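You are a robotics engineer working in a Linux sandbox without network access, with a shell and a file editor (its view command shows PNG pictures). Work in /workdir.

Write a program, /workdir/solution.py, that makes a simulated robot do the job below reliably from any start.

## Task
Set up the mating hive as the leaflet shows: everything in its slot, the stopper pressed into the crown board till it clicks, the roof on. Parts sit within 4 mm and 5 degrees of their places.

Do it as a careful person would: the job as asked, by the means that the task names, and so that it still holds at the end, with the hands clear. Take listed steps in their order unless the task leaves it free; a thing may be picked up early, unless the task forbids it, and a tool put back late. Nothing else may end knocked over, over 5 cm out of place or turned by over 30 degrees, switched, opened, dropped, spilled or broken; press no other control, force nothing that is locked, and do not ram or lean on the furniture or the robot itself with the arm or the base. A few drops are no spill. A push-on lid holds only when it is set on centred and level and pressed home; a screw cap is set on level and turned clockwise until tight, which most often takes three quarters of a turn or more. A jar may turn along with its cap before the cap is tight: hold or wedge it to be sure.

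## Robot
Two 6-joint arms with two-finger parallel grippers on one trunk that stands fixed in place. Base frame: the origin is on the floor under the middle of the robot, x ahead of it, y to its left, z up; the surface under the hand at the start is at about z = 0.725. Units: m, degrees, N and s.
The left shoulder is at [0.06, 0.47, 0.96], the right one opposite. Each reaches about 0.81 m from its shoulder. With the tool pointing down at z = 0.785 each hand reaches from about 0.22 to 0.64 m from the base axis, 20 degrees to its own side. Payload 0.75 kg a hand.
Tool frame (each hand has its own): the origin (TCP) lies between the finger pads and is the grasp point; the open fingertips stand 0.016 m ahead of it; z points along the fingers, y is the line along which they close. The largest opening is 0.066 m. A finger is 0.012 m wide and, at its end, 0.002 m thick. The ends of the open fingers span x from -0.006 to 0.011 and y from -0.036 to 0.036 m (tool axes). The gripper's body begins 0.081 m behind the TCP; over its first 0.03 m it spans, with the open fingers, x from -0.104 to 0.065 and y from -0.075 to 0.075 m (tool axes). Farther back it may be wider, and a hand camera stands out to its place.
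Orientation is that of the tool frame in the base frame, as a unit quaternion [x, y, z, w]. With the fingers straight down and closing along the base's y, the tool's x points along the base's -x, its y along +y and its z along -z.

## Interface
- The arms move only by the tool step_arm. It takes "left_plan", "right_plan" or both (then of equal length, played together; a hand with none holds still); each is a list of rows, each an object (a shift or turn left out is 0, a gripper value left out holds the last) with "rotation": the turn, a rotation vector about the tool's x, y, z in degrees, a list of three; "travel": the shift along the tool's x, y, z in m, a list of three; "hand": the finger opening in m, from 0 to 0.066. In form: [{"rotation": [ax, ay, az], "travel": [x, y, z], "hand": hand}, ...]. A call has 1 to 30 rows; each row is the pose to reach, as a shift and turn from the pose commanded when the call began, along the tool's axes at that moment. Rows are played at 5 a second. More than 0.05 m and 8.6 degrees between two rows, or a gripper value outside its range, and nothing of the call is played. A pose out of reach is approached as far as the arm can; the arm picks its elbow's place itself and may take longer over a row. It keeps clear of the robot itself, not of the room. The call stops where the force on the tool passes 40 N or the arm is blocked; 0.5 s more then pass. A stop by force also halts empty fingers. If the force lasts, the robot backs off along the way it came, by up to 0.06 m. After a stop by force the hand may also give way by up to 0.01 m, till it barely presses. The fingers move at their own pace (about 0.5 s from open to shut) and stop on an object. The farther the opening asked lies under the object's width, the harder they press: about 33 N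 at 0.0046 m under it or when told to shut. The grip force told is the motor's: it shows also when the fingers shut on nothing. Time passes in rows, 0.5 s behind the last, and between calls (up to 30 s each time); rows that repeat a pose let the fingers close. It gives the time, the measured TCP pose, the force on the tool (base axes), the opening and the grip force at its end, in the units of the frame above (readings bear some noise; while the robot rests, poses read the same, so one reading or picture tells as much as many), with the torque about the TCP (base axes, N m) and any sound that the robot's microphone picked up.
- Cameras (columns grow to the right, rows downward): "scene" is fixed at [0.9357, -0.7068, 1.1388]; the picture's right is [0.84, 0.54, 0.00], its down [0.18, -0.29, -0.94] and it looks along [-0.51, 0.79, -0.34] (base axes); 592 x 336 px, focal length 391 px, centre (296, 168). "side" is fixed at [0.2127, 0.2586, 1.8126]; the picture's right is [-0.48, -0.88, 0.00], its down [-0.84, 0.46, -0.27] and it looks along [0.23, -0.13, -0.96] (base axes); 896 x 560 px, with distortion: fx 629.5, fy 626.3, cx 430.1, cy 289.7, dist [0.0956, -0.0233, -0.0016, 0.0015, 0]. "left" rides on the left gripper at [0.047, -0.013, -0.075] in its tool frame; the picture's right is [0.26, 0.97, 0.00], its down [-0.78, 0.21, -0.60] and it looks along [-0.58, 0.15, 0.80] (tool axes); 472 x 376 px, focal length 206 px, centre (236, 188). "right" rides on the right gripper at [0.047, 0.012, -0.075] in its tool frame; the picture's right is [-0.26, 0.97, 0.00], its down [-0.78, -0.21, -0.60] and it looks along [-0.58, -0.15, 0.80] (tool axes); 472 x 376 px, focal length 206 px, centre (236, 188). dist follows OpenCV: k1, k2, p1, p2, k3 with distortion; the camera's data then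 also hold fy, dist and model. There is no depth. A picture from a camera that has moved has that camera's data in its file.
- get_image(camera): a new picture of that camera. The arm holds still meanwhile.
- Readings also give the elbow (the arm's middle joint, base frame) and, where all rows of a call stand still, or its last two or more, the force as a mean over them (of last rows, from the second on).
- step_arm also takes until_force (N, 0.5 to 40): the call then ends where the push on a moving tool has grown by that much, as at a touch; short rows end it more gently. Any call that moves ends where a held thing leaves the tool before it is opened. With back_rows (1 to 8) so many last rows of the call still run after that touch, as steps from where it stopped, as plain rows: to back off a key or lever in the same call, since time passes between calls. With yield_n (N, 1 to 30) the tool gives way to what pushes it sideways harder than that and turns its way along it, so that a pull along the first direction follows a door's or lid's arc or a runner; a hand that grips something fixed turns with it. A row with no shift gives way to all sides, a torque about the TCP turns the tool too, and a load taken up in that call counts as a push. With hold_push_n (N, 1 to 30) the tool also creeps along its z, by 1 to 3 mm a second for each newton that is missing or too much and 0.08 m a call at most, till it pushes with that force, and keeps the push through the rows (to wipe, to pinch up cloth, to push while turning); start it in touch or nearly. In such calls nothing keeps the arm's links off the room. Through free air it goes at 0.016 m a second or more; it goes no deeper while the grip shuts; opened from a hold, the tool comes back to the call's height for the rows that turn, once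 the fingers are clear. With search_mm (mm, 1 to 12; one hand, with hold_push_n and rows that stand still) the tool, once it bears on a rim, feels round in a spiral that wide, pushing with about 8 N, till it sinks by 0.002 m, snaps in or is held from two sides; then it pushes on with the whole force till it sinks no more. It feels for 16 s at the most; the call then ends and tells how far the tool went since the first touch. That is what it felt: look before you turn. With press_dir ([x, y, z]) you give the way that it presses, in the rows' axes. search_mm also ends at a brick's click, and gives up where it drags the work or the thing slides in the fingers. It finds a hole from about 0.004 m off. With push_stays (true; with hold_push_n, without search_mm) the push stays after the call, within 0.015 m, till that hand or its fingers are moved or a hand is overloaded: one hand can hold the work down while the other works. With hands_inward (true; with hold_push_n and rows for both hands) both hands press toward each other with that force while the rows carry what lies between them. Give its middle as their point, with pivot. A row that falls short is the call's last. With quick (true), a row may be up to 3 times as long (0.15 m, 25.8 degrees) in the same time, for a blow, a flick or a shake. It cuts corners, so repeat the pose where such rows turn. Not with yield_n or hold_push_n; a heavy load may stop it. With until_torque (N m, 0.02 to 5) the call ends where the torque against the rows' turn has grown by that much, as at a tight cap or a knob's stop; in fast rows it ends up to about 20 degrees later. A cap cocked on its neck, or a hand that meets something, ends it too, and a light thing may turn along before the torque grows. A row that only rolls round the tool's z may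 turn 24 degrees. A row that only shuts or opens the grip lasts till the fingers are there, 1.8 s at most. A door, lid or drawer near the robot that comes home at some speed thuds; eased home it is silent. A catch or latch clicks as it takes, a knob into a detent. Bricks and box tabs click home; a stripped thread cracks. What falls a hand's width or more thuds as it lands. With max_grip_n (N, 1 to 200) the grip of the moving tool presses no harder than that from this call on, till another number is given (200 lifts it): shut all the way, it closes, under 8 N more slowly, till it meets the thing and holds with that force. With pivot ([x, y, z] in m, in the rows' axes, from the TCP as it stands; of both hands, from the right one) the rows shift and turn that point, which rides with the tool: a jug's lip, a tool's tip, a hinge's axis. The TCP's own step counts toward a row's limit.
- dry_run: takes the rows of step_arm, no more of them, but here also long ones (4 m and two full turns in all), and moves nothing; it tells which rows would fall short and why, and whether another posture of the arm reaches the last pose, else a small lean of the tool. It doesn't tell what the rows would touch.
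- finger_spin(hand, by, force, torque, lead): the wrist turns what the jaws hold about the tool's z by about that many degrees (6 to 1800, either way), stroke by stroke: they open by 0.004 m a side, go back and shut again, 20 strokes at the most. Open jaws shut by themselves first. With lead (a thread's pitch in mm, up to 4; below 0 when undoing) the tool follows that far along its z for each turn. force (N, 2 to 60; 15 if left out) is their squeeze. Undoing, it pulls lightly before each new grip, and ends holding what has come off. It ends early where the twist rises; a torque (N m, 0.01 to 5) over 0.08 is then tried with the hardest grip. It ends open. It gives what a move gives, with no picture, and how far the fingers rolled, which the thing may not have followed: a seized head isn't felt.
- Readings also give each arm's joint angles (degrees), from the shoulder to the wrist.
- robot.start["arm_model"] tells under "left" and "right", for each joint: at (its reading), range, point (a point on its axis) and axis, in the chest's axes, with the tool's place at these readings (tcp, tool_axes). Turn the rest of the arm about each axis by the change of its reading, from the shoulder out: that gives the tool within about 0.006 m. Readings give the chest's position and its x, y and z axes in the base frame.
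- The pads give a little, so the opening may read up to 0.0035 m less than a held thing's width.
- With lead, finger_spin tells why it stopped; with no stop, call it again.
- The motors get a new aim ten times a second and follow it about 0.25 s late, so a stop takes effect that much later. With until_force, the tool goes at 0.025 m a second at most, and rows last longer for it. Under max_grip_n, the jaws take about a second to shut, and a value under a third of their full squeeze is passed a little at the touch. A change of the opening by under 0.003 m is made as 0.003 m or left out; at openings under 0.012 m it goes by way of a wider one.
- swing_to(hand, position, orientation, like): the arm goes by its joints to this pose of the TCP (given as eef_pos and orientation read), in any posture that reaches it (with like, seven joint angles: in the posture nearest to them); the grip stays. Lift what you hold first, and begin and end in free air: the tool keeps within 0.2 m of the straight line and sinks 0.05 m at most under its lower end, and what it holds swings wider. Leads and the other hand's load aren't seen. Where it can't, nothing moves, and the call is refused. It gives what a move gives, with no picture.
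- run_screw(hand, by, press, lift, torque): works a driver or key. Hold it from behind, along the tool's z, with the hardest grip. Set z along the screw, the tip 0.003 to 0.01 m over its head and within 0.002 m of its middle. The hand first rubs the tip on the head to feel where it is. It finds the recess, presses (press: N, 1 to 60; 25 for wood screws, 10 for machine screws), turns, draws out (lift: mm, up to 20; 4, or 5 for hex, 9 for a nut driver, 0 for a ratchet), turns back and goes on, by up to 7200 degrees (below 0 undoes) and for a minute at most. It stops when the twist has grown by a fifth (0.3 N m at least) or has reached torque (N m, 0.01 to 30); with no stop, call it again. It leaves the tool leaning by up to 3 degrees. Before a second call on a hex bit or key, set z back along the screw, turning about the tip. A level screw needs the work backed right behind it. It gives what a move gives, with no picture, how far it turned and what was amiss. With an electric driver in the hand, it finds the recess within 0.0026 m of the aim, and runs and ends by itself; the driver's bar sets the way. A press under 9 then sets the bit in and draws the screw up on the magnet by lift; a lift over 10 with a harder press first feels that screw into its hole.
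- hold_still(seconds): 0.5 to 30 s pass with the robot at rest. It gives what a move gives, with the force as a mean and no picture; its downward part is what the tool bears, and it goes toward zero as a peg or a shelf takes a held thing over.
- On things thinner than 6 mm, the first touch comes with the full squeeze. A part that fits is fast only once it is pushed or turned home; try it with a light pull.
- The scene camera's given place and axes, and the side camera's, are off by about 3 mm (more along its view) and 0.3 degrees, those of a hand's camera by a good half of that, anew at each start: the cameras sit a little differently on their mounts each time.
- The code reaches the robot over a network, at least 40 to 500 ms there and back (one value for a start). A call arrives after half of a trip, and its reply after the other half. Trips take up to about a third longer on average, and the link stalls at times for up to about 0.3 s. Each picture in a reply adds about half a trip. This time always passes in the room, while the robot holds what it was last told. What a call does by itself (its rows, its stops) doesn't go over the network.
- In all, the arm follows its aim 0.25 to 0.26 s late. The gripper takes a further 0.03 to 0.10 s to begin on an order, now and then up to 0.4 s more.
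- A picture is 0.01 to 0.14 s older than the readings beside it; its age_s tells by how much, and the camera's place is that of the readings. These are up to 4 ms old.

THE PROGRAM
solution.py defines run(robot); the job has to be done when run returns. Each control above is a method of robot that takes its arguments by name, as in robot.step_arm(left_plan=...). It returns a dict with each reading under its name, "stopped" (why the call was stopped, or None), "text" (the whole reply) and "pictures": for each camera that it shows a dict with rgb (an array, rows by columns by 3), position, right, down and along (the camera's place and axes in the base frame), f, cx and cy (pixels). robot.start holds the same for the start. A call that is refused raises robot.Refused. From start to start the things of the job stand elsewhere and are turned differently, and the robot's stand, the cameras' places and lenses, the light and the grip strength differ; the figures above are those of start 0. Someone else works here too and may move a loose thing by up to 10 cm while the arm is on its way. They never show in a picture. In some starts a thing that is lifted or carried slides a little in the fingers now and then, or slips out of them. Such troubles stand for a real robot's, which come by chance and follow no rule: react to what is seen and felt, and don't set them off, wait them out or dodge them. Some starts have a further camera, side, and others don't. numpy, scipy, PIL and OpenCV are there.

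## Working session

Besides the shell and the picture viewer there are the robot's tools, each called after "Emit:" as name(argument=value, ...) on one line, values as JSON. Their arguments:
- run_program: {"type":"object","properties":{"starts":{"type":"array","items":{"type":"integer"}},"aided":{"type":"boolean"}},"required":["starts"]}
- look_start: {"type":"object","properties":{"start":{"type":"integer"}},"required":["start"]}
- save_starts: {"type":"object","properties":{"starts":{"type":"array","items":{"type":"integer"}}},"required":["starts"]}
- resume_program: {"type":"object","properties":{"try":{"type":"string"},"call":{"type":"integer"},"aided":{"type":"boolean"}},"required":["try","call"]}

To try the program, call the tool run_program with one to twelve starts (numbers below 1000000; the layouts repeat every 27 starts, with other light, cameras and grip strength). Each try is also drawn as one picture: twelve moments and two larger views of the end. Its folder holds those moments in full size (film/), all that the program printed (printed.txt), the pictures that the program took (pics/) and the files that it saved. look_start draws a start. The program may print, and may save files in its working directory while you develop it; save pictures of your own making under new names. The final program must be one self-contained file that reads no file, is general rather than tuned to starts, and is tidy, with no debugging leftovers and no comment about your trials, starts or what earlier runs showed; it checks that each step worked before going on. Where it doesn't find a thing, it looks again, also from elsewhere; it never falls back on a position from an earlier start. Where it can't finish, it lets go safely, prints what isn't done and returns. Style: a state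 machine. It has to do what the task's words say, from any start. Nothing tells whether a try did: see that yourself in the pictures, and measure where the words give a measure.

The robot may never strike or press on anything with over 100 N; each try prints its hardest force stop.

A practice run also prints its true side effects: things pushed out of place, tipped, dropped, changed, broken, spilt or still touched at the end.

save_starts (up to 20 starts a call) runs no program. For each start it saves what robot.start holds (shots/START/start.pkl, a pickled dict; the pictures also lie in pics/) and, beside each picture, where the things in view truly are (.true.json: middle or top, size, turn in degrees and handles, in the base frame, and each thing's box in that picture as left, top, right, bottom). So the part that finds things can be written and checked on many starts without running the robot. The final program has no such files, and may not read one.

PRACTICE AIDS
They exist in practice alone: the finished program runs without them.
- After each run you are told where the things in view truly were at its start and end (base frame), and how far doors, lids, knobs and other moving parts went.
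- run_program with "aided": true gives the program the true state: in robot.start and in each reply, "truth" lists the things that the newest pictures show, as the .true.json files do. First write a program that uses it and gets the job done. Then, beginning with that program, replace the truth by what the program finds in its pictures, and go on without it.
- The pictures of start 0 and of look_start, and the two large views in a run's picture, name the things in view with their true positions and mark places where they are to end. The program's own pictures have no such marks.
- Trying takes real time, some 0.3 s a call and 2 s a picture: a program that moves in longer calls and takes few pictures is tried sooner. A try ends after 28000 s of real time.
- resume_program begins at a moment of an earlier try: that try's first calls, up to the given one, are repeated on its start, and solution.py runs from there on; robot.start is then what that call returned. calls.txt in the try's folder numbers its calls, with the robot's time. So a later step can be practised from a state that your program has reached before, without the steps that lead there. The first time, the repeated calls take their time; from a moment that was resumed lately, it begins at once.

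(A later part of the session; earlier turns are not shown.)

View /workdir/v/a.png

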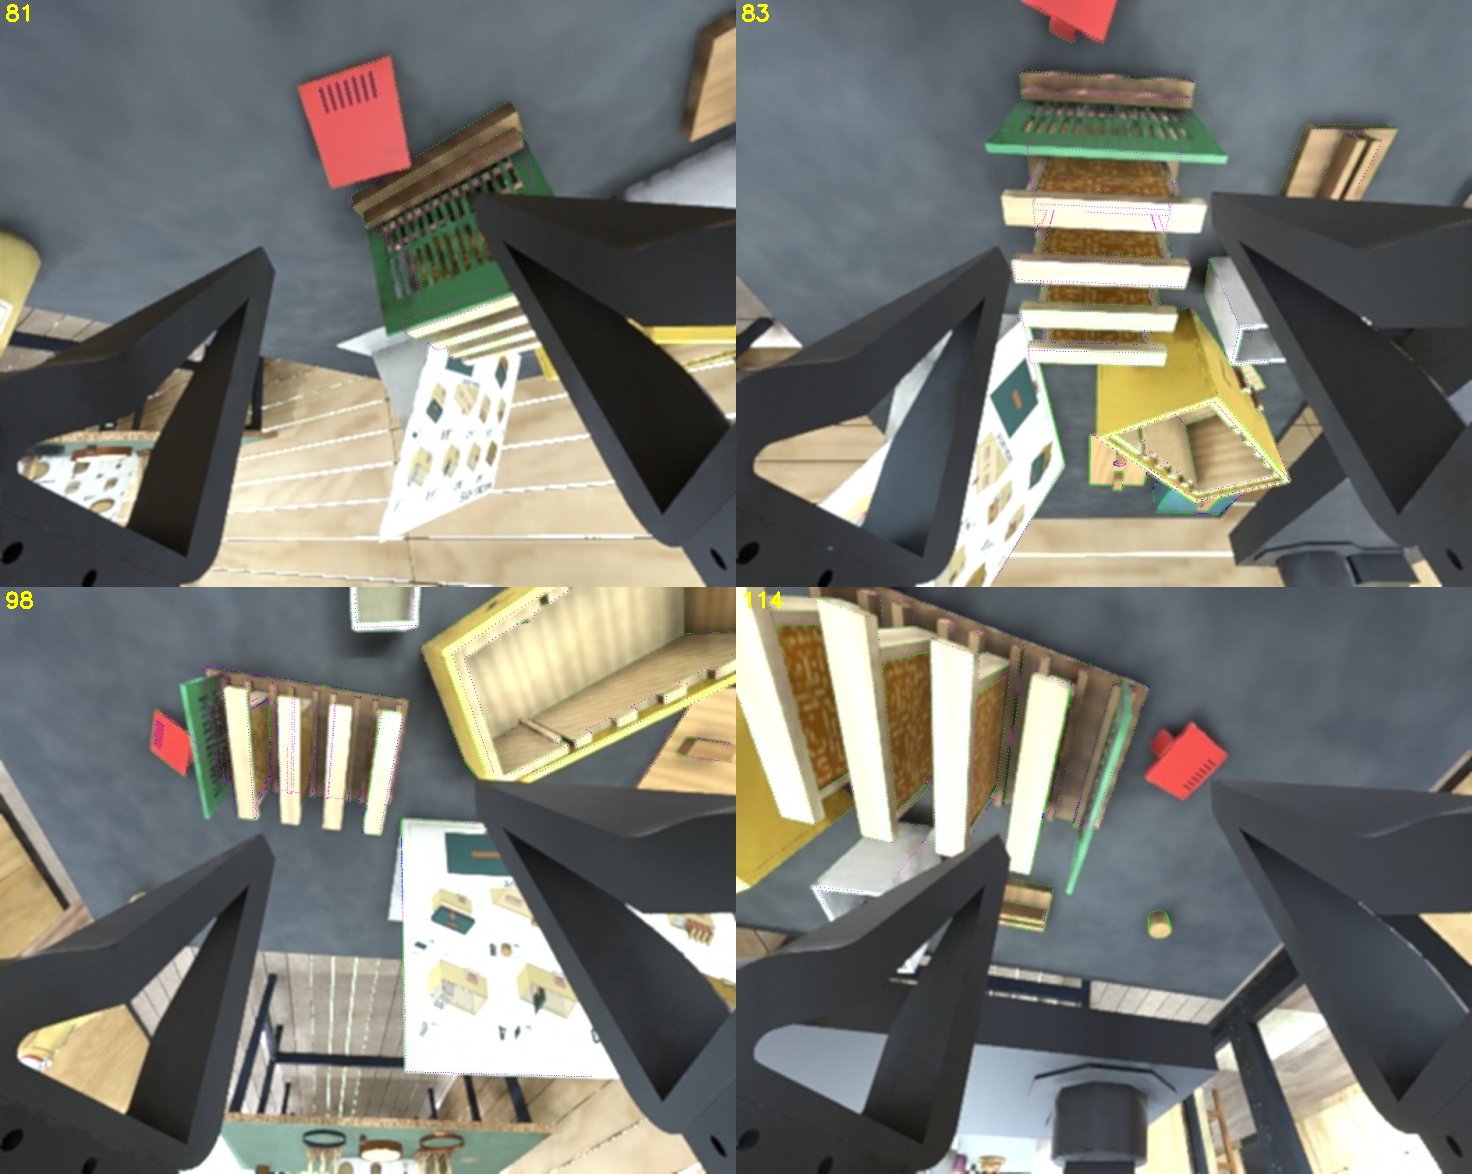

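```bash
cd /workdir/dev; sed -n '1,/not where it was: comb/p' ../runs/067_start3043/log.txt | cut -c1-230 | grep -i "exclud\|LOST\|spot\|Slid" | head -50; grep -h "LOST.*\(queen\|comb\|frame holder\)" ../runs/06[2-7]*/log.txt | wc -l; grep -l "spot \(queen\|comb\)" ../runs/06[2-47]*/log.txt; grep -n -A22 "^EXCLUDER" src/b_things.py
```

```text
   3     4s spot crown board 1 True 0.82/233 [0.46 0.27 0.74] 0.3s board[-3.  2.  0.] y-1 t0/0
   5    11s spot mating hive 1 True 0.68/314 [0.39 0.01 0.78] 0.3s hive[-1.  2.  0.] y-1 t0/0
   7    16s spot hive roof 1 True 0.65/176 [0.29 0.3  0.76] 0.2s roof[ 1.  0. -0.] y-0 t0/0
  15    37s spot frame holder 1 True 0.44/88 [ 0.49 -0.27  0.74] 1.6s holder[-5. -4.  0.] y+0 t0/0
  17    42s match r hive 0.60/327 roof 0.46/21 holder 0.40/137 board 0.75/62 fr1 0.63/53 fr2 0.78/58 fr3 0.65/64 fr4 0.59/68 LOST ['queen excluder'] 1.2s hive[-2. -2.  0.] y-1 t0/0 roof[-1. -4. -0.] y-0 t0/0
  17    42s spot fondant feeder 1 True 0.60/75 [ 0.33 -0.2   0.77] 0.2s feeder[-3. -3.  0.] y-0 t0/0
  23    60s match r hive 0.48/154 roof 0.61/51 board 0.78/53 feeder 0.60/21 LOST ['frame holder'] 0.9s hive[-2. -2.  0.] y-1 t0/0 roof[-1. -5. -0.] y-0 t0/0
  23    60s spot frame holder 1 True 0.44/59 [ 0.5  -0.27  0.74] 1.6s holder[-3. -3.  0.] y+0 t0/0
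  24    67s spot mating hive 10 True 0.65/784 [0.39 0.   0.78] 3.1s hive[-1. -2.  0.] y-1 t0/0
  24    67s spot leaflet 10 True 0.59/299 [0.65 0.07 0.86] 1.3s 
  24    67s spot slide holder 10 True 0.71/144 [ 0.31 -0.3   0.74] 1.0s holder[-3. -2.  0.] y-0 t0/0
  24    67s spot stopper 10 True 0.68/87 [ 0.32 -0.47  0.74] 0.8s stoppe[-5. -2.  0.] y+30 t0/0
  24    67s spot entrance slide 10 True 0.54/153 [ 0.51 -0.42  0.73] 5.9s slide[-3. -4.  1.] y-1 t64/64
  26    86s match r leafle 0.66/32 holder 0.49/86 holder 0.62/79 exclud 0.30/78 fr1 0.60/40 fr2 0.79/60 fr3 0.79/76 fr4 0.66/89  0.4s hive[-1. -3.  0.] y-1 t0/0 roof[ 1. -5. -0.] y-0 t0/0
  28    90s match r hive 0.58/37 leafle 0.34/84 holder 0.56/105 holder 0.73/102 fr1 0.53/72 fr2 0.74/81 fr3 0.80/89 fr4 0.45/88 LOST ['queen excluder'] 1.2s hive[-0. -5.  0.] y-1 t0/0 roof[ 1. -6. -0.] y-0 t0/0
  28    90s spot queen excluder 2 False  [ 0.49 -0.36  0.79] 0.4s 
  28    90s spot entrance slide 2 True 0.61/150 [ 0.51 -0.42  0.73] 4.2s slide[-2. -5.  1.] y-0 t64/64
  30    99s match r hive 0.55/134 leafle 0.44/59 holder 0.28/244 feeder 0.60/38 holder 0.74/56 slide 0.45/73 fr1 0.78/90 fr2 0.81/106 fr3 0.77/127 fr4 0.56/193 LOST ['hive roof'] 1.7s hive[-0. -4.  0.] y-1 t0/0 roof[ 2. -6. -0.] y
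  32   104s match r hive 0.52/75 leafle 0.79/22 holder 0.48/187 feeder 0.57/104 holder 0.82/117 slide 0.63/77 fr1 0.60/32 fr2 0.67/123 fr3 0.58/105 fr4 0.87/99  0.7s hive[ 0. -4.  0.] y-1 t0/0
  32   104s spot queen excluder 2 False  [ 0.49 -0.36  0.79] 0.4s 
  34   110s match r hive 0.51/249 leafle 0.75/23 holder 0.26/169 board 0.68/15 feeder 0.57/115 holder 0.62/10 slide 0.61/52 stoppe 0.68/49 fr1 0.68/90 fr2 0.78/101 fr3 0.55/126 fr4 0.55/107  0.8s hive[ 2. -2.  0.] y-1 t0/0
  34   110s spot queen excluder 3 False  [ 0.49 -0.36  0.79] 0.5s 
  36   115s match r leafle 0.56/23 holder 0.26/171 feeder 0.62/231 holder 0.68/120 slide 0.36/56 fr1 0.63/39 fr2 0.57/70 fr3 0.72/75 fr4 0.67/111  1.3s hive[ 2. -2.  0.] y-1 t0/0
  36   115s spot queen excluder 4 False  [ 0.49 -0.35  0.79] 0.6s 
  38   121s match r hive 0.29/31 leafle 0.74/24 holder 0.54/63 feeder 0.58/161 holder 0.74/111 slide 0.37/36 fr1 0.82/54 fr2 0.78/79 fr3 0.55/157 fr4 0.48/171  0.7s hive[ 3. -3.  0.] y-2 t0/0
  38   121s spot queen excluder 5 True 0.41/34 [ 0.5  -0.33  0.73] 0.7s exclud[  2.  27. -59.] y+0 t90/2
  55   172s match r slide 0.68/77 LOST ['frame holder'] 1.0s hive[-2. -1.  0.] y-0 t0/0
  57   180s match r slide 0.53/82 stoppe 0.84/26  0.5s hive[-2. -1.  0.] y-0 t0/0
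  58   185s spot mating hive 8 True 0.66/1316 [0.39 0.   0.78] 2.7s hive[-0. -1. -0.] y-1 t0/0
  58   185s spot hive roof 8 True 0.48/225 [0.29 0.3  0.76] 0.9s roof[ 1. -1. -0.] y-0 t0/0
  58   185s spot frame holder 8 True 0.24/138 [ 0.5  -0.27  0.74] 3.6s holder[-2. -2.  0.] y+0 t0/0
  58   185s ALL hive[-1. -1. -0.] y-1 t0/0 roof[ 1. -1. -0.] y-0 t0/0 holder[-2. -2.  0.] y+0 t0/0 board[-1. -3.  0.] y+0 t0/0 feeder[-4. -1.  0.] y+0 t0/0 holder[-1.  0.  0.] y-0 t0/0 slide[-3. -1.  4.] y+0 t64/64 stoppe[-3. -0. 
Sliding the hive within reach
Taking the entrance slide
  79   243s take right entrance slide tilt 26 q [  -4.   37.  103.   41.   39. -103.] w 50.0
  81   250s match r holder 0.39/229 slide 0.38/183 fr2 0.76/22 fr3 0.75/28 LOST ['comb frame 4'] 0.6s holder[-1. -2.  0.] y+0 t0/0 slide[-2. -3.  3.] y+0 t64/64
43
../runs/062_start3001/log.txt
../runs/063_start3013/log.txt
../runs/063_start3014/log.txt
../runs/063_start3021/log.txt
../runs/063_start3023/log.txt
../runs/067_start3043/log.txt
../runs/067_start3046/log.txt
166:EXCLUDER = Shape([(-2, 2, -59, 59, 0, 98, "green")])
167-FEEDER = Shape(both((21.5, 24.5, -51, 51, 0, 97, "white"), 0) + both((-21.5, 21.5, 48, 51, 0, 97, "white"), 1)
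168-               + [(-21.5, 21.5, -4, 4, 62, 97, "white"), (-21.5, 21.5, -48, 48, 3, 62, "fondant"),
169-                  (-21.5, 21.5, -48, 48, 0, 3, "white")])
170-FRAME = Shape([(-9, 9, -59, 59, 79, 88, "cream"), (-8.9, 8.9, -41, 41, 6, 79, "comb"), (-9, 9, -41, 41, 0, 6, "cream")]
171-              + both((-9, 9, 41, 47, 0, 79, "cream"), 1), solid=[(-9, 9, -59, 59, 79, 88), (-9, 9, -47, 47, 0, 79)])
172-CROWN = Shape([(-112, 112, -59, 59, 0, 6, "ply")] + both((40, 95, -8.6, 8.6, 6, 23, "beech"), 0), [(12, 12, 6, 6.05, "hole")])
173-STOPPER = Shape([], [(11.5, 13.3, 0, 22, "cork")], solid=[(-12, 12, -12, 12, 0, 22)])
174-ROOF = Shape([(-126.3, 126.3, -73.3, 73.3, 0, 45.6, "teal"), (-44.5, 44.5, -9.7, 9.7, 45.6, 65.2, "beech")])
175-HOLDER = Shape([(-32.5, 32.5, -40, 40, 0, 11.5, "beech")] + both((2.7, 8.4, -37, 37, 11.5, 32, "beech"), 0))
176-LEAFLET = Shape([(-210, 210, 0, 3, 0, 297, "paper")])
```

```bash
cd /workdir/dev; python - <<'E'
import cv2,glob,numpy as np
r='/workdir/runs/067_start3043/ov/'
T=[]
for n in (17,26,28):
    im=cv2.imread(sorted(glob.glob(r+'%04d_m*'%n))[0]); hsv=cv2.cvtColor(im,cv2.COLOR_BGR2HSV)
    m=((hsv[...,0]>55)&(hsv[...,0]<78)&(hsv[...,1]>110)).astype(np.uint8); m=cv2.morphologyEx(m,cv2.MORPH_OPEN,np.ones((4,4)))
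    y,x=np.nonzero(m); cy,cx=int(np.median(y)),int(np.median(x)); p=cv2.copyMakeBorder(im,130,130,130,130,0)
    T.append(cv2.resize(p[cy:cy+260,cx:cx+260],None,fx=2,fy=2,interpolation=cv2.INTER_NEAREST))
cv2.imwrite('/workdir/v/a.png',np.hstack(T))
E
sed -n 1,60p src/b_things.py; grep -h -o "exclud [01]\.[0-9]*/[0-9]*" ../runs/067_start3043/log.txt | tr '\n' ' '
```

```text
# ------------------------------------------------------------------ the things

# Brightness, redness and blueness (see features) of each material beyond those of the table,
# on faces that look up and on faces that look sideways.
COLOURS = {
    "table": ((0, 0, 0), (0, 0, 0)),
    "yellow": ((0.58, 0.12, -0.7), (0.3, 0.28, -1.05)),
    "pine": ((0.37, 0.19, -0.35), (0.25, 0.28, -0.5)),
    "ply": ((0.47, 0.28, -0.48), (0.1, 0.38, -0.6)),
    "beech": ((0.33, 0.3, -0.44), (0, 0.36, -0.55)),
    "walnut": ((0, 0.29, -0.37), (-0.2, 0.39, -0.57)),
    "cream": ((0.55, 0.11, -0.25), (0.28, 0.23, -0.42)),
    "comb": ((0.45, 0.36, -0.85), (0.02, 0.45, -0.87)),
    "cork": ((0.44, 0.28, -0.47), (0.05, 0.34, -0.53)),
    "white": ((0.63, 0.04, -0.03), (0.36, 0.08, -0.14)),
    "paper": ((0.65, 0.04, -0.04), (0.6, 0.04, -0.04)),
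    "fondant": ((0.35, 0.07, -0.24), (0.35, 0.07, -0.24)),
    "green": ((0.15, -0.45, -0.22), (-0.18, -0.35, -0.3)),
    "red": ((0.25, 1.16, -0.56), (0.05, 1.23, -0.63)),
    "teal": ((0.06, -0.43, 0.18), (-0.21, -0.36, 0.11)),
    "dark": ((-0.32, 0.13, -0.17), (-0.36, 0.16, -0.24)),
    "hole": ((-0.09, 0.09, -0.11), (-0.09, 0.09, -0.11)),
}
TABLE_LOOK = np.array([2.72, -0.04, 0.03])
LOOKS = TABLE_LOOK + np.array(list(COLOURS.values()))
GLARING = TABLE_LOOK[0] + 0.22
MATERIAL = {name: i for i, name in enumerate(COLOURS)}
HUE_DOUBT = np.array([{"table": 0.5, "dark": 0.9, "hole": 0.8}.get(name, 0.15) for name in COLOURS])


def outermost(points):
    """The few points that span most of the convex hull."""
    ways = np.vstack([CORNERS * weights for weights in ((1, 1, 1), (4, 1, 1), (1, 4, 1), (1, 1, 4))])
    return points[np.unique((points @ ways.T).argmax(0))]


class Shape:
    """A solid of boxes (x0, x1, y0, y1, z0, z1, material) and upright cones
    (r0, r1, z0, z1, material), given in mm, with points along its edges."""
    STEP = 2.5 * MM

    def __init__(self, boxes, cones=(), solid=None):
        spans = np.array([b[:6] for b in boxes], float).reshape(-1, 3, 2) * MM
        self.lo, self.hi = spans.min(2), spans.max(2)
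        self.material = np.array([MATERIAL[b[6]] for b in boxes], int)
        self.cones = [(*np.array(c[:4]) * MM, MATERIAL[c[4]]) for c in cones]
        self.solid = Boxes.of(solid or boxes)
        points, ways = (np.vstack(x) for x in zip(*self.edges()))
        first = np.sort(np.unique(points.round(4), axis=0, return_index=True)[1])
        self.points, self.ways = points[first], ways[first]
        self.low, self.high = self.points.min(0), self.points.max(0)
        self.middle = (self.low + self.high) / 2
        self.materials = {*self.material, *(c[4] for c in self.cones)} - {MATERIAL["dark"], MATERIAL["hole"]}
        self.hull = outermost(self.points if cones and not boxes else self.solid.corners().reshape(-1, 3))

    def edges(self):
        axes = np.eye(3)
        for lo, hi in zip(self.lo, self.hi):
exclud 0.30/78 exclud 0.31/17 exclud 0.39/86 exclud 0.31/110 exclud 0.51/60 exclud 0.49/127 exclud 0.51/119 exclud 0.52/113 exclud 0.51/108 exclud 0.38/66 exclud 0.39/146 exclud 0.57/41 exclud 0.52/16 
numpy/_core/fromnumeric.py:3860: RuntimeWarning: Mean of empty slice.
  return _methods._mean(a, axis=axis, dtype=dtype,
numpy/_core/_methods.py:144: RuntimeWarning: invalid value encountered in scalar divide
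  ret = ret.dtype.type(ret / rcount)
Traceback (most recent call last):
  File "<stdin>", line 7, in <module>
ValueError: cannot convert float NaN to integer
```

View /workdir/v/a.png

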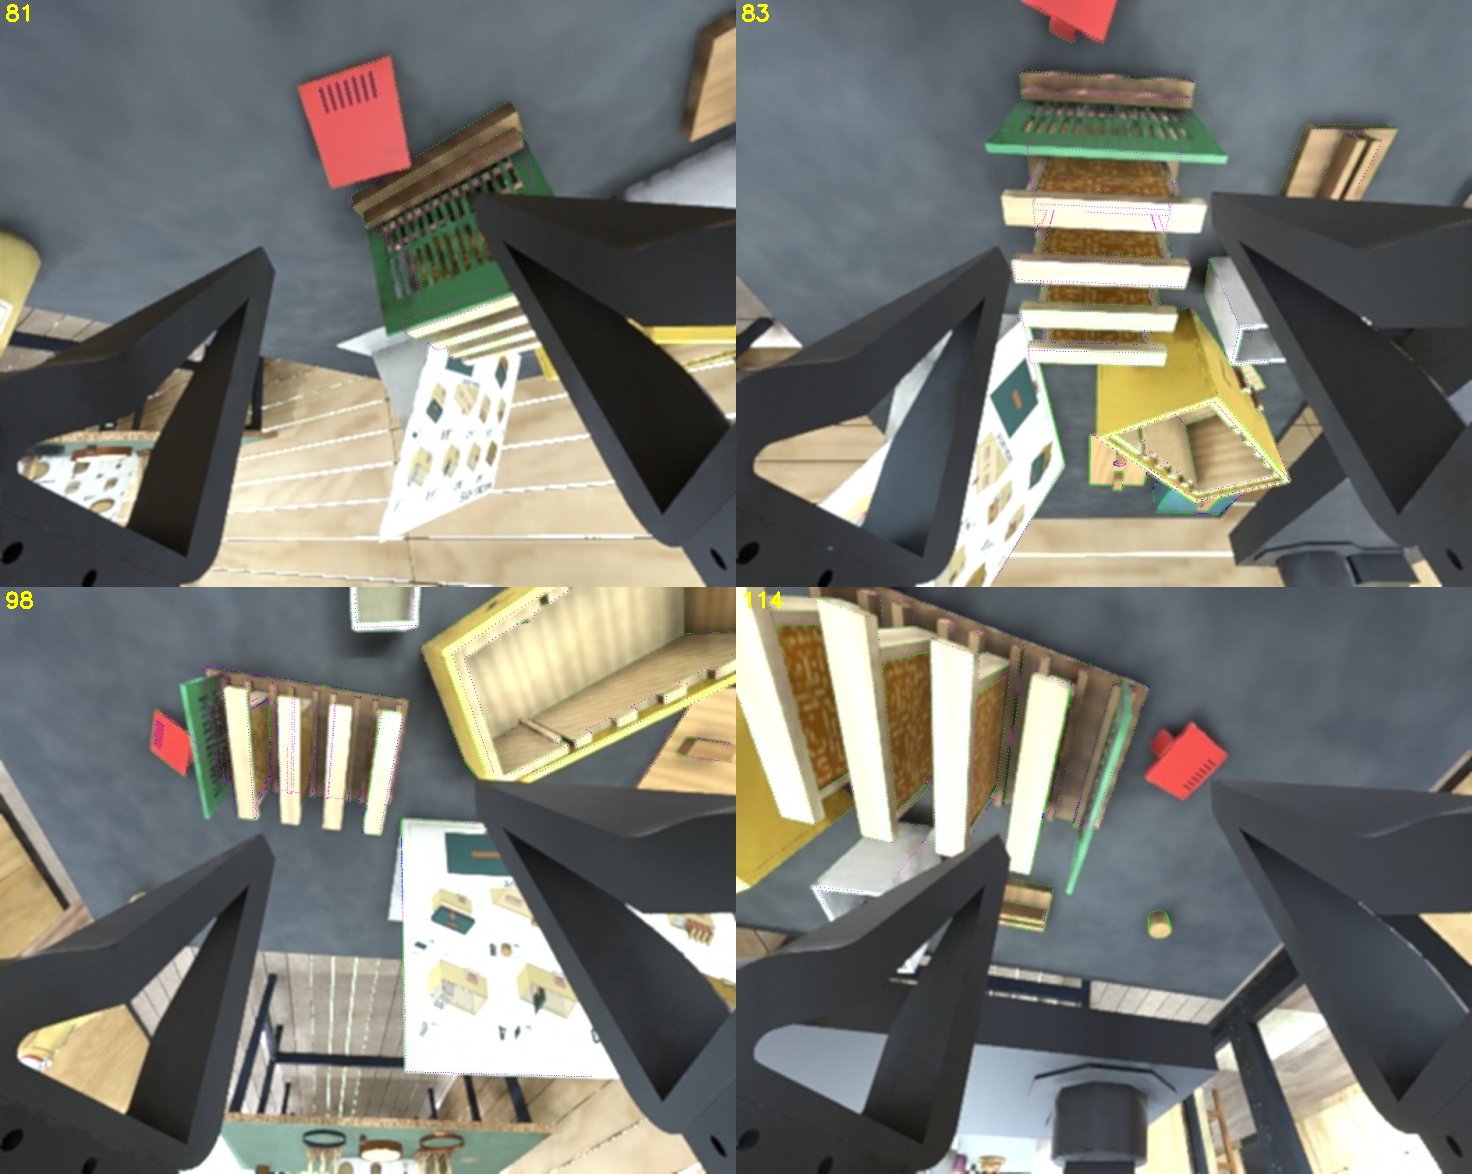

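```bash
cd /workdir/dev; ls; wc -l src/*.py; cmp main.py main_v067.py && echo same; cat /workdir/solution.py | head -40
```

```text
__pycache__
build.sh
c1.pkl
c1.py
c2.py
cal.py
cal2.py
calls.py
cases
common.py
cross.py
cross2.py
cross3.py
cross4.py
dev.py
drop.py
dt.sh
e1.pkl
e1.py
e2.py
e3.py
edit.py
ex.py
f1.py
fd.py
fin.py
fliph.py
fliph2.py
flipt.py
flipt.txt
fs.py
hs.py
j1.pkl
j1.py
j2.pkl
j2.py
j3.py
j4.py
j5.pkl
j5.py
j6.py
jc.py
jj.py
k1.pkl
k1.py
k2.py
k3.py
k4.py
k5.py
kin.py
lg.sh
lint.py
m1.py
m2.py
m3.py
m4.py
main.py
main_v059.py
main_v067.py
meas.py
meas2.py
ovs.sh
p1.py
p2.py
p3.py
p4.py
pp.py
pr.sh
q1.py
q2.py
q3.py
q4.py
q5.py
q6.py
q7.py
q8.py
r1.py
r2.py
rematch.py
room.py
rows.py
rum.py
s1.py
s2.py
s3.py
s4.pkl
s4.py
s5.py
s6.py
show.py
slot.py
slot.txt
slot2.py
slot2.txt
slot3.pkl
slot3.py
slot3.txt
sp.py
src
src_bak_0850
src_bak_1200
src_bak_1300
src_bak_1440
src_bak_1710
st.sh
stub.sh
sv.py
t1.py
t2.py
t3.py
t3023.py
t3023b.py
t3023c.py
t4.py
t5.py
vis.py
w1.py
world.py
x1.py
x2.py
x3.py
x4.py
x5.py
zz.py
   259 src/a_geometry.py
   176 src/b_things.py
   326 src/c_vision.py
   195 src/d_search.py
   228 src/e_arm.py
   184 src/f_parts.py
   447 src/g_plan.py
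   665 src/h_job.py
  2480 total
same
import sys; sys.path.insert(0,'/workdir/dev')
import dev
def run(robot): dev.run(robot,None)
```

```bash
cd /workdir/dev; cat src/h_job.py | head -520
```

```text
# ------------------------------------------------------------------ the job

# Tool poses for looking the table over with the left hand: x, y, z, turn and tilt.
SURVEY = [(0.44, 0.2, 1.06, -20, 0), (0.32, 0.17, 1.06, -65, 0), (0.29, 0.27, 1.07, 15, 0),
          (0.36, 0.42, 1.06, -80, 0), (0.54, 0.42, 1.05, -100, 12)]
SECOND_SURVEY = [(0.36, 0.08, 1.0, -120, 0), (0.58, 0.2, 1.04, -45, -15), (0.5, 0.48, 1.0, 20, 0), (0.3, 0.5, 1.0, 60, 0)]
PATIENCE = 110


class Job:
    """The state machine. Each state is a method that returns the next state."""

    def __init__(self, robot):
        self.robot, self.belief, self.rng = robot, Belief(), np.random.default_rng(0)
        self.arms = [Arm(side, robot, self.belief, self.call) for side in ("left", "right")]
        self.hive, self.parts = make_hive(), make_parts()
        self.slide, excluder, feeder, *frames, self.crown, self.stopper, self.roof = self.parts
        self.rack = Thing("frame holder", RACK, HALF_TURN)
        for part, x in zip((*frames, excluder), (*RACK_SLOTS, RACK_END_SLOT)):
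            part.parent, part.T = self.rack, shift(x, 0, 12)
        self.large = [self.hive, self.roof, Thing("leaflet", LEAFLET, rests=(rx(-28),)), self.rack, self.crown, feeder]
        self.holder = Thing("slide holder", HOLDER, (EYE, rz(90)))
        self.things = [*self.large, self.holder, self.slide, self.stopper, excluder, *frames]
        for thing in self.things:
            self.belief.reset(thing, thing.doubt())
        self.planner = Planner(self.arms, self.hive, self.things, self.rng)
        self.part = self.arm = self.plan = self.drag = self.passing = self.goal = self.eyes = self.fit = None
        self.stations, self.jams, self.refusals, self.steps = 0, 0, Counter(), Counter()

    def run(self):
        state = self.survey
        while state:
            self.steps[self.part] += 1
            patient = self.steps[self.part] < PATIENCE
            try:
                state = state() if patient else self.finish()
            except (Trouble, self.robot.Refused, ValueError) as trouble:
                print("Trouble:", trouble)
                state = self.recover if patient else None

    def call(self, name, **arguments):
        reply = getattr(self.robot, name)(**arguments)
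        if name != "get_image":
            for arm in self.arms:
                arm.sense(reply)
        for sound in re.findall("snap|click|pop", str(reply.get("heard"))) if self.part is self.stopper else ():
            self.stopper.placed = sound != "pop"
        return reply

    # -------------------------------------------------------------- seeing

    def known(self):
        return [t for t in self.things if t.known]

    def family(self, thing):
        return [t for t in self.things if t.rides_on(thing)]

    def forget(self, things):
        for thing in things:
            for member in self.family(thing):
                member.known = False

    def photo(self, arm):
        return arm.picture(self.planner.other(arm))

    def match(self, pictures, things):
        """Refines the belief by the pictures. Returns those things that don't show where they should.
        It allows for the things having slid and, where both hands look, for the arms being misjudged."""
        before, results = self.belief.save(), []
        for size, degrees, penalty in ((0, 0, 0), (3, 0.3, 2.5), (1, 1.5, 5))[:1 + len(pictures)]:
            for thing in things:
                self.belief.loosen(thing, thing.doubt(size))
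            for arm in self.arms:
                self.belief.loosen(arm, np.eye(6) * math.radians(degrees))
            fit = Fit(self.belief, pictures, things, self.known(), tries=2)
            results.append((fit.merit - penalty, fit, self.belief.save()))
            self.belief.restore(before)
        _, self.fit, after = max(results, key=lambda result: result[0])
        lost = [t for t in things if self.fit.due[t] > 12 and min(self.fit.share[t], 2 * self.fit.crosswise[t]) < t.least_share()]
        rest = [t for t in things if not any(t.rides_on(other) for other in lost)]
        if not lost:
            self.belief.restore(after)
            self.fit.keep()
            return []
        lost = [t for t in lost if self.fit.due[t] > 60 or any(p.shows(p.project(t.centre()), 15) for p in pictures)]
        return lost + (self.match(pictures, rest) if rest else [])

    def observe(self, arms, things):
        """Looks at the things with the arms' cameras; they have to be about where they are thought to be."""
        pictures = [self.photo(arm) for arm in arms]
        lost = self.match(pictures, things)
        if things == [self.slide] and self.turn_over(self.slide, pictures):
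            raise Trouble("the entrance slide is another way up than it seemed")
        self.forget(lost)
        if lost:
            raise Trouble("not where it was: " + ", ".join(t.name for t in lost))
        if self.hive in things and self.turn_hive(pictures):
            raise Trouble("the hive stands the other way round than it seemed")

    def turn_hive(self, pictures):
        """As turn_over, for the hive while it is empty: then little but its porch tells which way round it stands."""
        return self.hive.known and not self.hive.parent and len(self.family(self.hive)) == 1 and self.turn_over(self.hive, pictures)

    def turn_over(self, thing, pictures):
        """Changes the belief to another turn of much the same outline, if that fits clearly better."""
        before, results = self.belief.save(), []
        for k, turn in enumerate(thing.turns):
            thing.T = thing.T @ turn
            self.belief.loosen(thing, thing.doubt(2))
            fit = Fit(self.belief, pictures, [thing], self.known(), tries=2)
            if not k or fit.share[thing] > 0.4:
                results.append((fit.merit - 6.5 * (k > 0), k, self.belief.save()))
            self.belief.restore(before)
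        _, k, after = max(results, key=lambda result: result[0])
        if k:
            self.belief.restore(after)
        return k > 0

    def glance(self, arm):
        """Takes a picture, and checks by it whatever stands on the table. A lid that has fallen may hide what was below it."""
        picture, things = self.photo(arm), [t for t in self.known() if t.parent in (None, self.rack)]
        fallen = [lid for lid in (self.crown, self.roof) if lid.tumbles and not lid.known]
        if things:
            self.forget(t for t in self.match([picture], things) if not any(self.is_near(lid, t) for lid in fallen))
        return picture

    def spot(self, thing, pictures, guessing=False):
        """Searches the pictures for a thing, together with what rides on it. Guessing, it keeps a likely place if it finds none."""
        family = self.family(thing)
        others = [t for t in self.known() if t not in family]
        hull = outermost(np.vstack([apply(inv(thing.world) @ t.world, t.shape.hull) for t in family]))
        if thing.tumbles and len(pictures) > 1:
            hunt = Rummage(pictures, thing.shape, others, self.planner.ground, self.rng)
            guesses = hunt.best(thing.rests, count=3) + hunt.best(thing.rests, True, 2) + (hunt.fallen(thing.world) if thing.seen else [])
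        else:
            hunt = Hunt(pictures, hull, set().union(*(t.shape.materials for t in family)), others, self.rng)
            guesses = hunt.best(thing.rests[:1])
        guesses += [thing.world] * thing.seen
        if len(pictures) == 1:
            guesses = [T for T in guesses if np.linalg.norm((T - pictures[0].camera.world)[:2, 3]) < 0.33]
        before, results = self.belief.save(), []
        options = [(None, guess @ T) for guess in guesses for T in (thing.turns if thing.tumbles or thing not in self.parts else [EYE])]
        if thing.tumbles and self.hive.known and thing in self.parts[:-3] and len(pictures) > 1:
            options.append((self.hive, thing.goals[0]))
        for thing.parent, thing.T in options:
            self.belief.reset(thing, thing.doubt(1.5 if thing.parent else 6 if len(pictures) == 1 else 4))
            fit = Fit(self.belief, best_views(pictures, apply(thing.world, hull)), family, others + family, tries=1, reach=12)
            due = sum(fit.due.values())
            least_due, least_share = 60 if len(pictures) == 1 else 25, max(0.55 - 0.05 * len(pictures), 0.33)
            share, fill = sum(fit.share[t] * fit.due[t] for t in family) / (due + 1), hunt.fill(thing.T)
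            if thing.parent and due > 50 and share > 0.33:
                results.append((fit.merit + 12, fit, self.belief.save()))
            elif due > least_due and share > least_share and fill > (0.7 if len(pictures) == 1 else 0.55):
                sunk = -thing.shape.solid.gaps(thing.world, sum((t.boxes() for t in others), TABLE_TOP))[0] if thing.tumbles else 0
                results.append((fit.merit - max(sunk / MM - 4, 0), fit, self.belief.save()))
            self.belief.restore(before)
        if results:
            _, self.fit, after = max(results, key=lambda result: result[0])
            self.belief.restore(after)
            self.fit.keep()
            thing.T = at_rest(thing, others) if thing.tumbles and not thing.parent else thing.T
            for member in family:
                member.known = member.seen = True
                if member.parent is self.rack and self.fit.due[member] > 60 and self.fit.share[member] < SEEN:
                    member.parent, member.T, member.known = None, member.world, False
        elif guesses and guessing and not thing.known:
            likeliest = guesses[hunt.score(np.array(guesses)).argmax()]
            if hunt.fill(likeliest) > 0.45:
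                thing.parent, thing.T, thing.seen = None, likeliest, True
        return bool(results)

    def look_round(self, views):
        """Looks from each view with each empty hand, and finds what is not known yet."""
        pictures = []
        for arm in self.arms:
            if arm.load:
                continue
            arm.open()
            for x, y, z, turned, tilt in views:
                if self.go(arm, pose((x, y * arm.mirror, z)) @ rz(turned * arm.mirror) @ ry(tilt) @ DOWN, must=False):
                    pictures.append(self.glance(arm))
                    for thing in self.large:
                        if not thing.known:
                            self.spot(thing, pictures[-1:])
            self.park(arm)
        for thing in sorted(self.things, key=lambda t: t.tumbles):
            if is_sought(thing) or thing is self.hive and not self.stations:
                self.spot(thing, pictures, guessing=thing is not self.holder)
        self.turn_hive(pictures)

    def look_for(self, thing):
        """Looks from several sides at the place where a thing was last."""
        focus, pictures = thing.centre(), []
        below = cast(self.known(), focus + Z, unit(CORNERS * (0.035, 0.035, 0.4) - Z))[0].min()
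        focus[2] = np.clip(focus[2] + 1.02 - below, TABLE + 0.04, max(focus[2], TABLE + 0.04))
        for _ in range(5):
            arm, tool = self.planner.fresh_view(focus, pictures)
            if arm is None:
                break
            arm.open()
            self.make_way(arm, [tool])
            if self.go(arm, tool, must=False):
                pictures.append(self.glance(arm))
                for lost in (*sorted(self.things, key=lambda t: t.tumbles), self.holder) if len(pictures) > 1 else ():
                    if is_sought(lost) and (self.is_near(lost, thing) or not lost.seen):
                        self.spot(lost, pictures)
                if thing.known:
                    return
                thing.tumbles |= len(pictures) > 1 and thing in self.parts and self.planner.ground is not FIELD
        thing.known = thing.placed = thing.placed or thing not in (self.hive, *self.parts)

    def look_closer(self):
        for thing in self.things:
            if is_sought(thing) and thing.seen:
                self.look_for(thing)

    # -------------------------------------------------------------- moving

    def go(self, arm, T, must=True):
        """Takes the tool to a pose through free air."""
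        other, goal = self.planner.other(arm), joints_for(arm.shoulder, T)
        chain = self.planner.route(arm, goal) if leeway(arm.shoulder, T) > -2 else None
        if chain is None and leeway(arm.shoulder, T) > -2 and np.abs(other.q - other.home).max() > 8 and not other.load:
            self.park(other)
            chain = self.planner.route(arm, goal)
        if chain is None and must:
            raise Trouble(f"no free way for the {arm.name} arm")
        if chain is not None:
            self.planner.blocked.append(T[:3, 3])
            arm.travel(chain)
            self.planner.blocked.pop()
        return chain is not None

    def slip_to(self, arm, T):
        """Takes the tool to a nearby pose along a straight line, if that is free."""
        poses = arm.T @ step_poses(np.linspace(0, 1, 10)[:, None] * step_between(arm.T, T))
        gaps = arm.hand().gaps(poses, self.planner.room(arm) + self.planner.other(arm).boxes(), 0.008)
        free = arm.miss(T) < 0.12 and angle_between(arm.T, T) < 20 and gaps.min() >= max(gaps[-1] - MM, 2 * MM)
        if free:
            arm.glide(T, pace=0.016)
        return free

    def park(self, arm):
        chain = self.planner.route(arm, arm.home) if np.abs(arm.q - arm.home).max() > 8 else None
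        if chain:
            arm.travel(chain)

    def make_way(self, arm, tools):
        """Parks the other arm if it stands near any of the poses that this tool will take."""
        other = self.planner.other(arm)
        busy = [arm.boxes(q) for q in joints_for(arm.shoulder, np.array(tools))]
        if other.boxes().gaps(EYE, sum(busy[1:], busy[0]), 0.07)[0] < 0.06:
            self.park(other)

    def rise(self, arm):
        """Lifts the tool till it is well clear of everything: straight up, or as nearly so as the arm reaches."""
        inward, ways = unit((arm.shoulder - arm.T[:3, 3]) * (1, 1, 0)), []
        for slope in (0, 0.15, 0.3, 0.6):
            poses = np.array([pose((Z + slope * inward) * h * MM) @ arm.T for h in range(0, 150, 10)])
            ways.append(poses[np.cumprod(leeway(arm.shoulder, poses) > min(2, leeway(arm.shoulder, arm.T) - 1)) > 0])
        poses = max(ways, key=lambda way: min(len(way), 9))
        gaps = arm.hand().gaps(poses, self.planner.room(arm), 0.033)
        k = (gaps == 0.033).argmax() if gaps.max() == 0.033 else (gaps + np.arange(len(gaps)) * 0.002).argmax()
        if k > 2:
            arm.glide(poses[2], pace=0.006)
        if k:
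            arm.glide(poses[k])

    def lower(self, arm, T, points, within=1.2 * MM):
        """Moves the tool to a pose by short steps. False if something holds it up."""
        start, step = arm.T, step_between(arm.T, T)
        count = int(np.linalg.norm(step[:3]) / 0.022) + 1
        for k in range(count):
            goal, bias = start @ step_pose(step * (k + 1) / count), arm.bias.copy()
            for _ in range(3):
                arm.glide(goal, pace=0.008)
                short = (arm.T - goal)[:3, 3] @ unit((start - T)[:3, 3])
                if arm.miss(goal, points) < (within if k == count - 1 else max(within, 2 * MM)) and short < 2 * MM:
                    break
            if short > 2.4 * MM:
                arm.bias = bias
                return False
        return True

    # -------------------------------------------------------------- taking and letting go

    def close_in(self, arm, thing, grip):
        """Brings the fingers, by sight, to their place at a thing."""
        def tool(back=0):
            return thing.world @ grip.T @ shift(z=-back)

        giver = thing.parent if isinstance(thing.parent, Arm) else None
        eyes, near = [arm, giver] if giver else [arm], [t for t in (thing, thing.parent) if t in self.things]
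        if not giver:
            self.make_way(arm, [tool(), tool(120), shift(z=RISE) @ tool()])
        arm.open()
        for back in (120, 85):
            if gripper(WIDE).gaps(tool(back), self.planner.room(), 0.03)[0] > 0.02 and self.go(arm, tool(back), must=False):
                self.observe(eyes, near if giver else [t for t in self.known() if t in near or self.is_near(t, thing)])
                break
        arm.grip(grip.opening)
        if not self.slip_to(arm, tool(BACK_OFF)) and not self.go(arm, tool(BACK_OFF), must=False):
            self.go(arm, tool(2 * BACK_OFF))
        for _ in range(3):
            self.observe(eyes, near)
            off = arm.miss(tool(BACK_OFF))
            arm.settle(tool(BACK_OFF), 1.5 * MM)
            if off < 4 * MM:
                break
        if not self.lower(arm, tool(), FINGERTIPS):
            arm.glide(tool(BACK_OFF))
            self.belief.loosen(arm, np.eye(6) * math.radians(0.4))
            raise Trouble(f"the fingers met something on their way to the {thing.name}")

    def take(self, arm, thing, grip):
        """Grips a thing; the other hand lets it go if it held it."""
        giver = thing.parent if isinstance(thing.parent, Arm) else None
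        self.close_in(arm, thing, grip)
        arm.grip(0)
        if not max(0.3 * grip.width, grip.width - 0.012) < arm.width < grip.width + 0.006:
            arm.grip(grip.opening)
            arm.glide(arm.T @ shift(z=-BACK_OFF))
            self.forget([thing])
            raise Trouble(f"the {thing.name} is not between the fingers")
        if giver:
            giver.load = None
            giver.grip(WIDE)
            giver.glide(giver.T @ shift(z=-2 * BACK_OFF))
        thing.parent, thing.T, thing.tumbles = arm, inv(grip.T), thing is not self.hive
        arm.hold(thing, grip)
        self.belief.reset(thing, thing.at_pads(spread(1.5, 0.4, 1.5, 0.8, 2.5, 0.6) if grip.final else spread(2, 1, 2, 5, 5, 5)))

    @staticmethod
    def is_near(one, two):
        return np.linalg.norm(one.centre() - two.centre()) < 0.22

    def let_go(self, arm, parent):
        """Opens a little, backs out and rises. The thing then rides on the parent, or on the table."""
        thing = arm.load
        arm.mass = 0
        arm.glide(arm.T, learn=0)
        thing.parent, thing.T = parent, inv(parent.world if parent else EYE) @ thing.world
        if parent is None:
            thing.T = laid_down(thing)
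        arm.load = None
        arm.grip(min(arm.width + (RELEASE if parent else 3 * RELEASE), WIDE))
        self.belief.reset(thing, thing.doubt(1.5))
        arm.glide(arm.T @ shift(z=-BACK_OFF), pace=0.008)
        self.rise(arm)

    def put_down(self, arm):
        """Stands the held part on a free spot of the table or, failing that, lays it there as it hangs."""
        part = arm.load
        spot = self.planner.aside(arm, part, part.rests[0])
        if spot is None:
            spot = self.planner.aside(arm, part, pose(R=part.world[:3, :3]))
        if spot is None:
            raise Trouble(f"no place to lay the {part.name}")
        tool = spot @ inv(part.T)
        self.go(arm, shift(z=40) @ tool)
        arm.settle(shift(z=8) @ tool, 2 * MM)
        arm.glide(shift(z=-2) @ tool, pace=0.004, learn=0)
        self.let_go(arm, None)

    # -------------------------------------------------------------- the states

    def survey(self):
        for views in (SURVEY, SECOND_SURVEY):
            if not all(t.known for t in (self.things if self.planner.ground is FIELD else (self.hive, *self.parts))):
                vague = [] if self.slide.known else [self.slide]
                self.look_round(views)
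                self.forget(vague)
                self.look_closer()
        missing = [t.name for t in (self.hive, *self.parts) if not t.known]
        if missing:
            self.steps[self.part] += PATIENCE // 4
            raise Trouble("not found: " + ", ".join(missing))
        self.planner.searching = False
        if self.planner.ground is FIELD:
            corners = np.vstack([apply(t.world, t.shape.hull)[:, :2] for t in self.known()])
            self.planner.ground = np.array([corners.min(0), corners.max(0)])
        return self.choose

    def choose(self):
        """Plans for the next part, and has the hive moved first where that helps. Once full of frames, it can't be."""
        left = [p for p in self.parts if not p.placed]
        if not left:
            return self.finish
        self.part = left[0]
        if self.part.parent in (None, self.hive) and self.part is not self.stopper and self.is_seated(self.part):
            return self.confirm
        self.plan = self.planner.plan(self.part)
        later = [self.planner.plan(p) for p in left[1:] if self.part.shape is FRAME]
        awkward = any(plan.cost > 11 for plan in (self.plan, *later)) or is_cramped(self.hive.world)[0]
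        if not self.stations or awkward and self.stations < 12:
            self.stations += 1
            self.drag = self.planner.station(left)
            if not self.drag and self.part is self.slide and self.plan.cost > 2 * HOPELESS:
                self.drag = self.planner.station([self.part])
            if self.drag:
                return self.station
        if isinstance(self.part.parent, Arm):
            return self.decide
        if np.isinf(self.plan.cost):
            self.forget([self.part])
            self.refusals[self.part] += 1
            if self.part is self.slide and self.refusals[self.part] == 4:
                print("The entrance slide has to wait till there is room")
                self.parts.insert(self.parts.index(self.crown) - 1, self.parts.pop(0))
            raise Trouble(f"no way to take the {self.part.name}")
        return self.push if self.plan.push else self.pick

    def station(self):
        """Slides the hive by a wall to where the arms reach its slots."""
        (_, arm, grip, way), hive = self.drag, self.hive
        print("Sliding the hive within reach")
        self.make_way(arm, way[::4] @ grip.T)
        self.take(arm, hive, grip)
        for stretch in np.array_split(way, math.ceil(len(way) / 12)):
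            arm.follow(joints_for(arm.shoulder, stretch @ grip.T))
            self.belief.loosen(hive, hive.doubt(2))
            self.observe([arm], [hive])
        self.let_go(arm, None)
        self.inspect(arm, [hive])
        return self.choose

    def inspect(self, arm, things):
        """Looks at things from a good viewpoint."""
        arm.open()
        view = self.planner.viewpoint(arm, [(t.shape, t.world) for t in things], things[0].centre(),
                                      self.planner.room() + self.planner.other(arm).boxes())
        if view is not None:
            self.go(arm, view, must=False)
        self.observe([arm], things)

    def push(self):
        """Pushes the part along the table with the shut fingers; then it has to be found again."""
        arm, part, push = self.plan.arm, self.part, self.plan.push
        print("Pushing the", part.name, "to where it is easier to take")
        self.planner.shunned[push.heading] += 1
        self.planner.shunned[part] = max(self.planner.shunned[part], 0) + 1
        self.close_in(arm, part, Grip(inv(part.world) @ push.ready, 0, 0, 0, False))
        first, last = (T @ inv(push.ready) @ arm.T for T in (push.first, push.last))
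        part.T, part.known, part.tumbles = last @ inv(first) @ part.T, False, True
        for T in (first, last):
            arm.glide(T, pace=0.005, learn=0, push=push.weight)
        arm.glide(shift(z=15) @ arm.T @ shift(z=-BACK_OFF), learn=0)
        return self.recover

    def pick(self):
        print("Taking the", self.part.name)
        self.planner.tried.append(self.part.world @ self.plan.grip.T)
        self.planner.shunned[self.part] -= 2
        self.jams = 0
        self.take(self.plan.arm, self.part, self.plan.grip)
        self.rise(self.plan.arm)
        return self.decide

    def decide(self):
        """Chooses, by how the part lies in the fingers, between seating it, passing it on and laying it down."""
        part = self.part
        arm = self.arm = part.parent
        if self.jams > 1 and part.stands:
            return self.set_aside
        self.belief.loosen(part, part.doubt())
        self.observe([arm], [part])
        self.goal = self.planner.goal_for(arm, part, arm.width)
        if self.goal is not None:
            return self.seat
        arm.load_grip = Grip(inv(part.T), arm.width, min(arm.width + 0.012, WIDE), np.inf, True)
        part.grips.append(arm.load_grip)
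        place = self.planner.place_costs(part, self.hive.world[None], self.planner.room(part, self.hive))[0].min(1)
        mine, theirs = place if arm is self.arms[0] else place[::-1]
        there_and_back = np.where([g.final or part.stands for g in part.grips], np.inf, mine.min())
        for costs in (theirs, there_and_back):
            self.passing = self.planner.handover(arm, part, arm.load_grip, costs)
            if np.isfinite(self.passing[0]):
                return self.hand_over
        if not part.stands:
            raise Trouble(f"the place of the {part.name} is out of reach")
        return self.set_aside

    def hand_over(self):
        print("Passing it to the other hand")
        giver, (_, grip, meeting) = self.arm, self.passing
        self.make_way(giver, [meeting @ inv(self.part.T)])
        self.go(giver, meeting @ inv(self.part.T))
        self.take(self.planner.other(giver), self.part, grip)
        return self.decide

    def set_aside(self):
        print("Laying it where it is easier to take")
        self.put_down(self.arm)
        self.planner.laid[self.part] += 1
        if self.jams > 1:
            self.forget([self.part])
            return self.recover
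        self.inspect(self.arm, [self.part])
        return self.choose

    def watch(self, tools):
        """Sets the free hand where its camera sees the part go in. Returns the arms that look."""
        arm, part, other = self.arm, self.part, self.planner.other(self.arm)
        room = self.planner.room(part)
        for T in tools:
            room += arm.boxes(joints_for(arm.shoulder, T))
        gate = self.hive.world @ part.stops[1] @ self.goal
        room += part.shape.solid.moved(gate) + part.shape.solid.moved(self.hive.world @ part.stops[0] @ self.goal)
        other.open()
        for more in (TRUNK, arm.boxes(), arm.boxes()):
            view = self.planner.viewpoint(other, [(part.shape, gate), (HIVE, self.hive.world)], apply(gate, part.shape.middle), room + more)
            if view is not None and (other.miss(view) < MM or self.go(other, view, must=False)):
                return [arm, other]
        self.park(other)
        return [arm]

    def site(self, part):
        """The hive's pose, shifted for the stopper by as much as the crown board is off its middle."""
```

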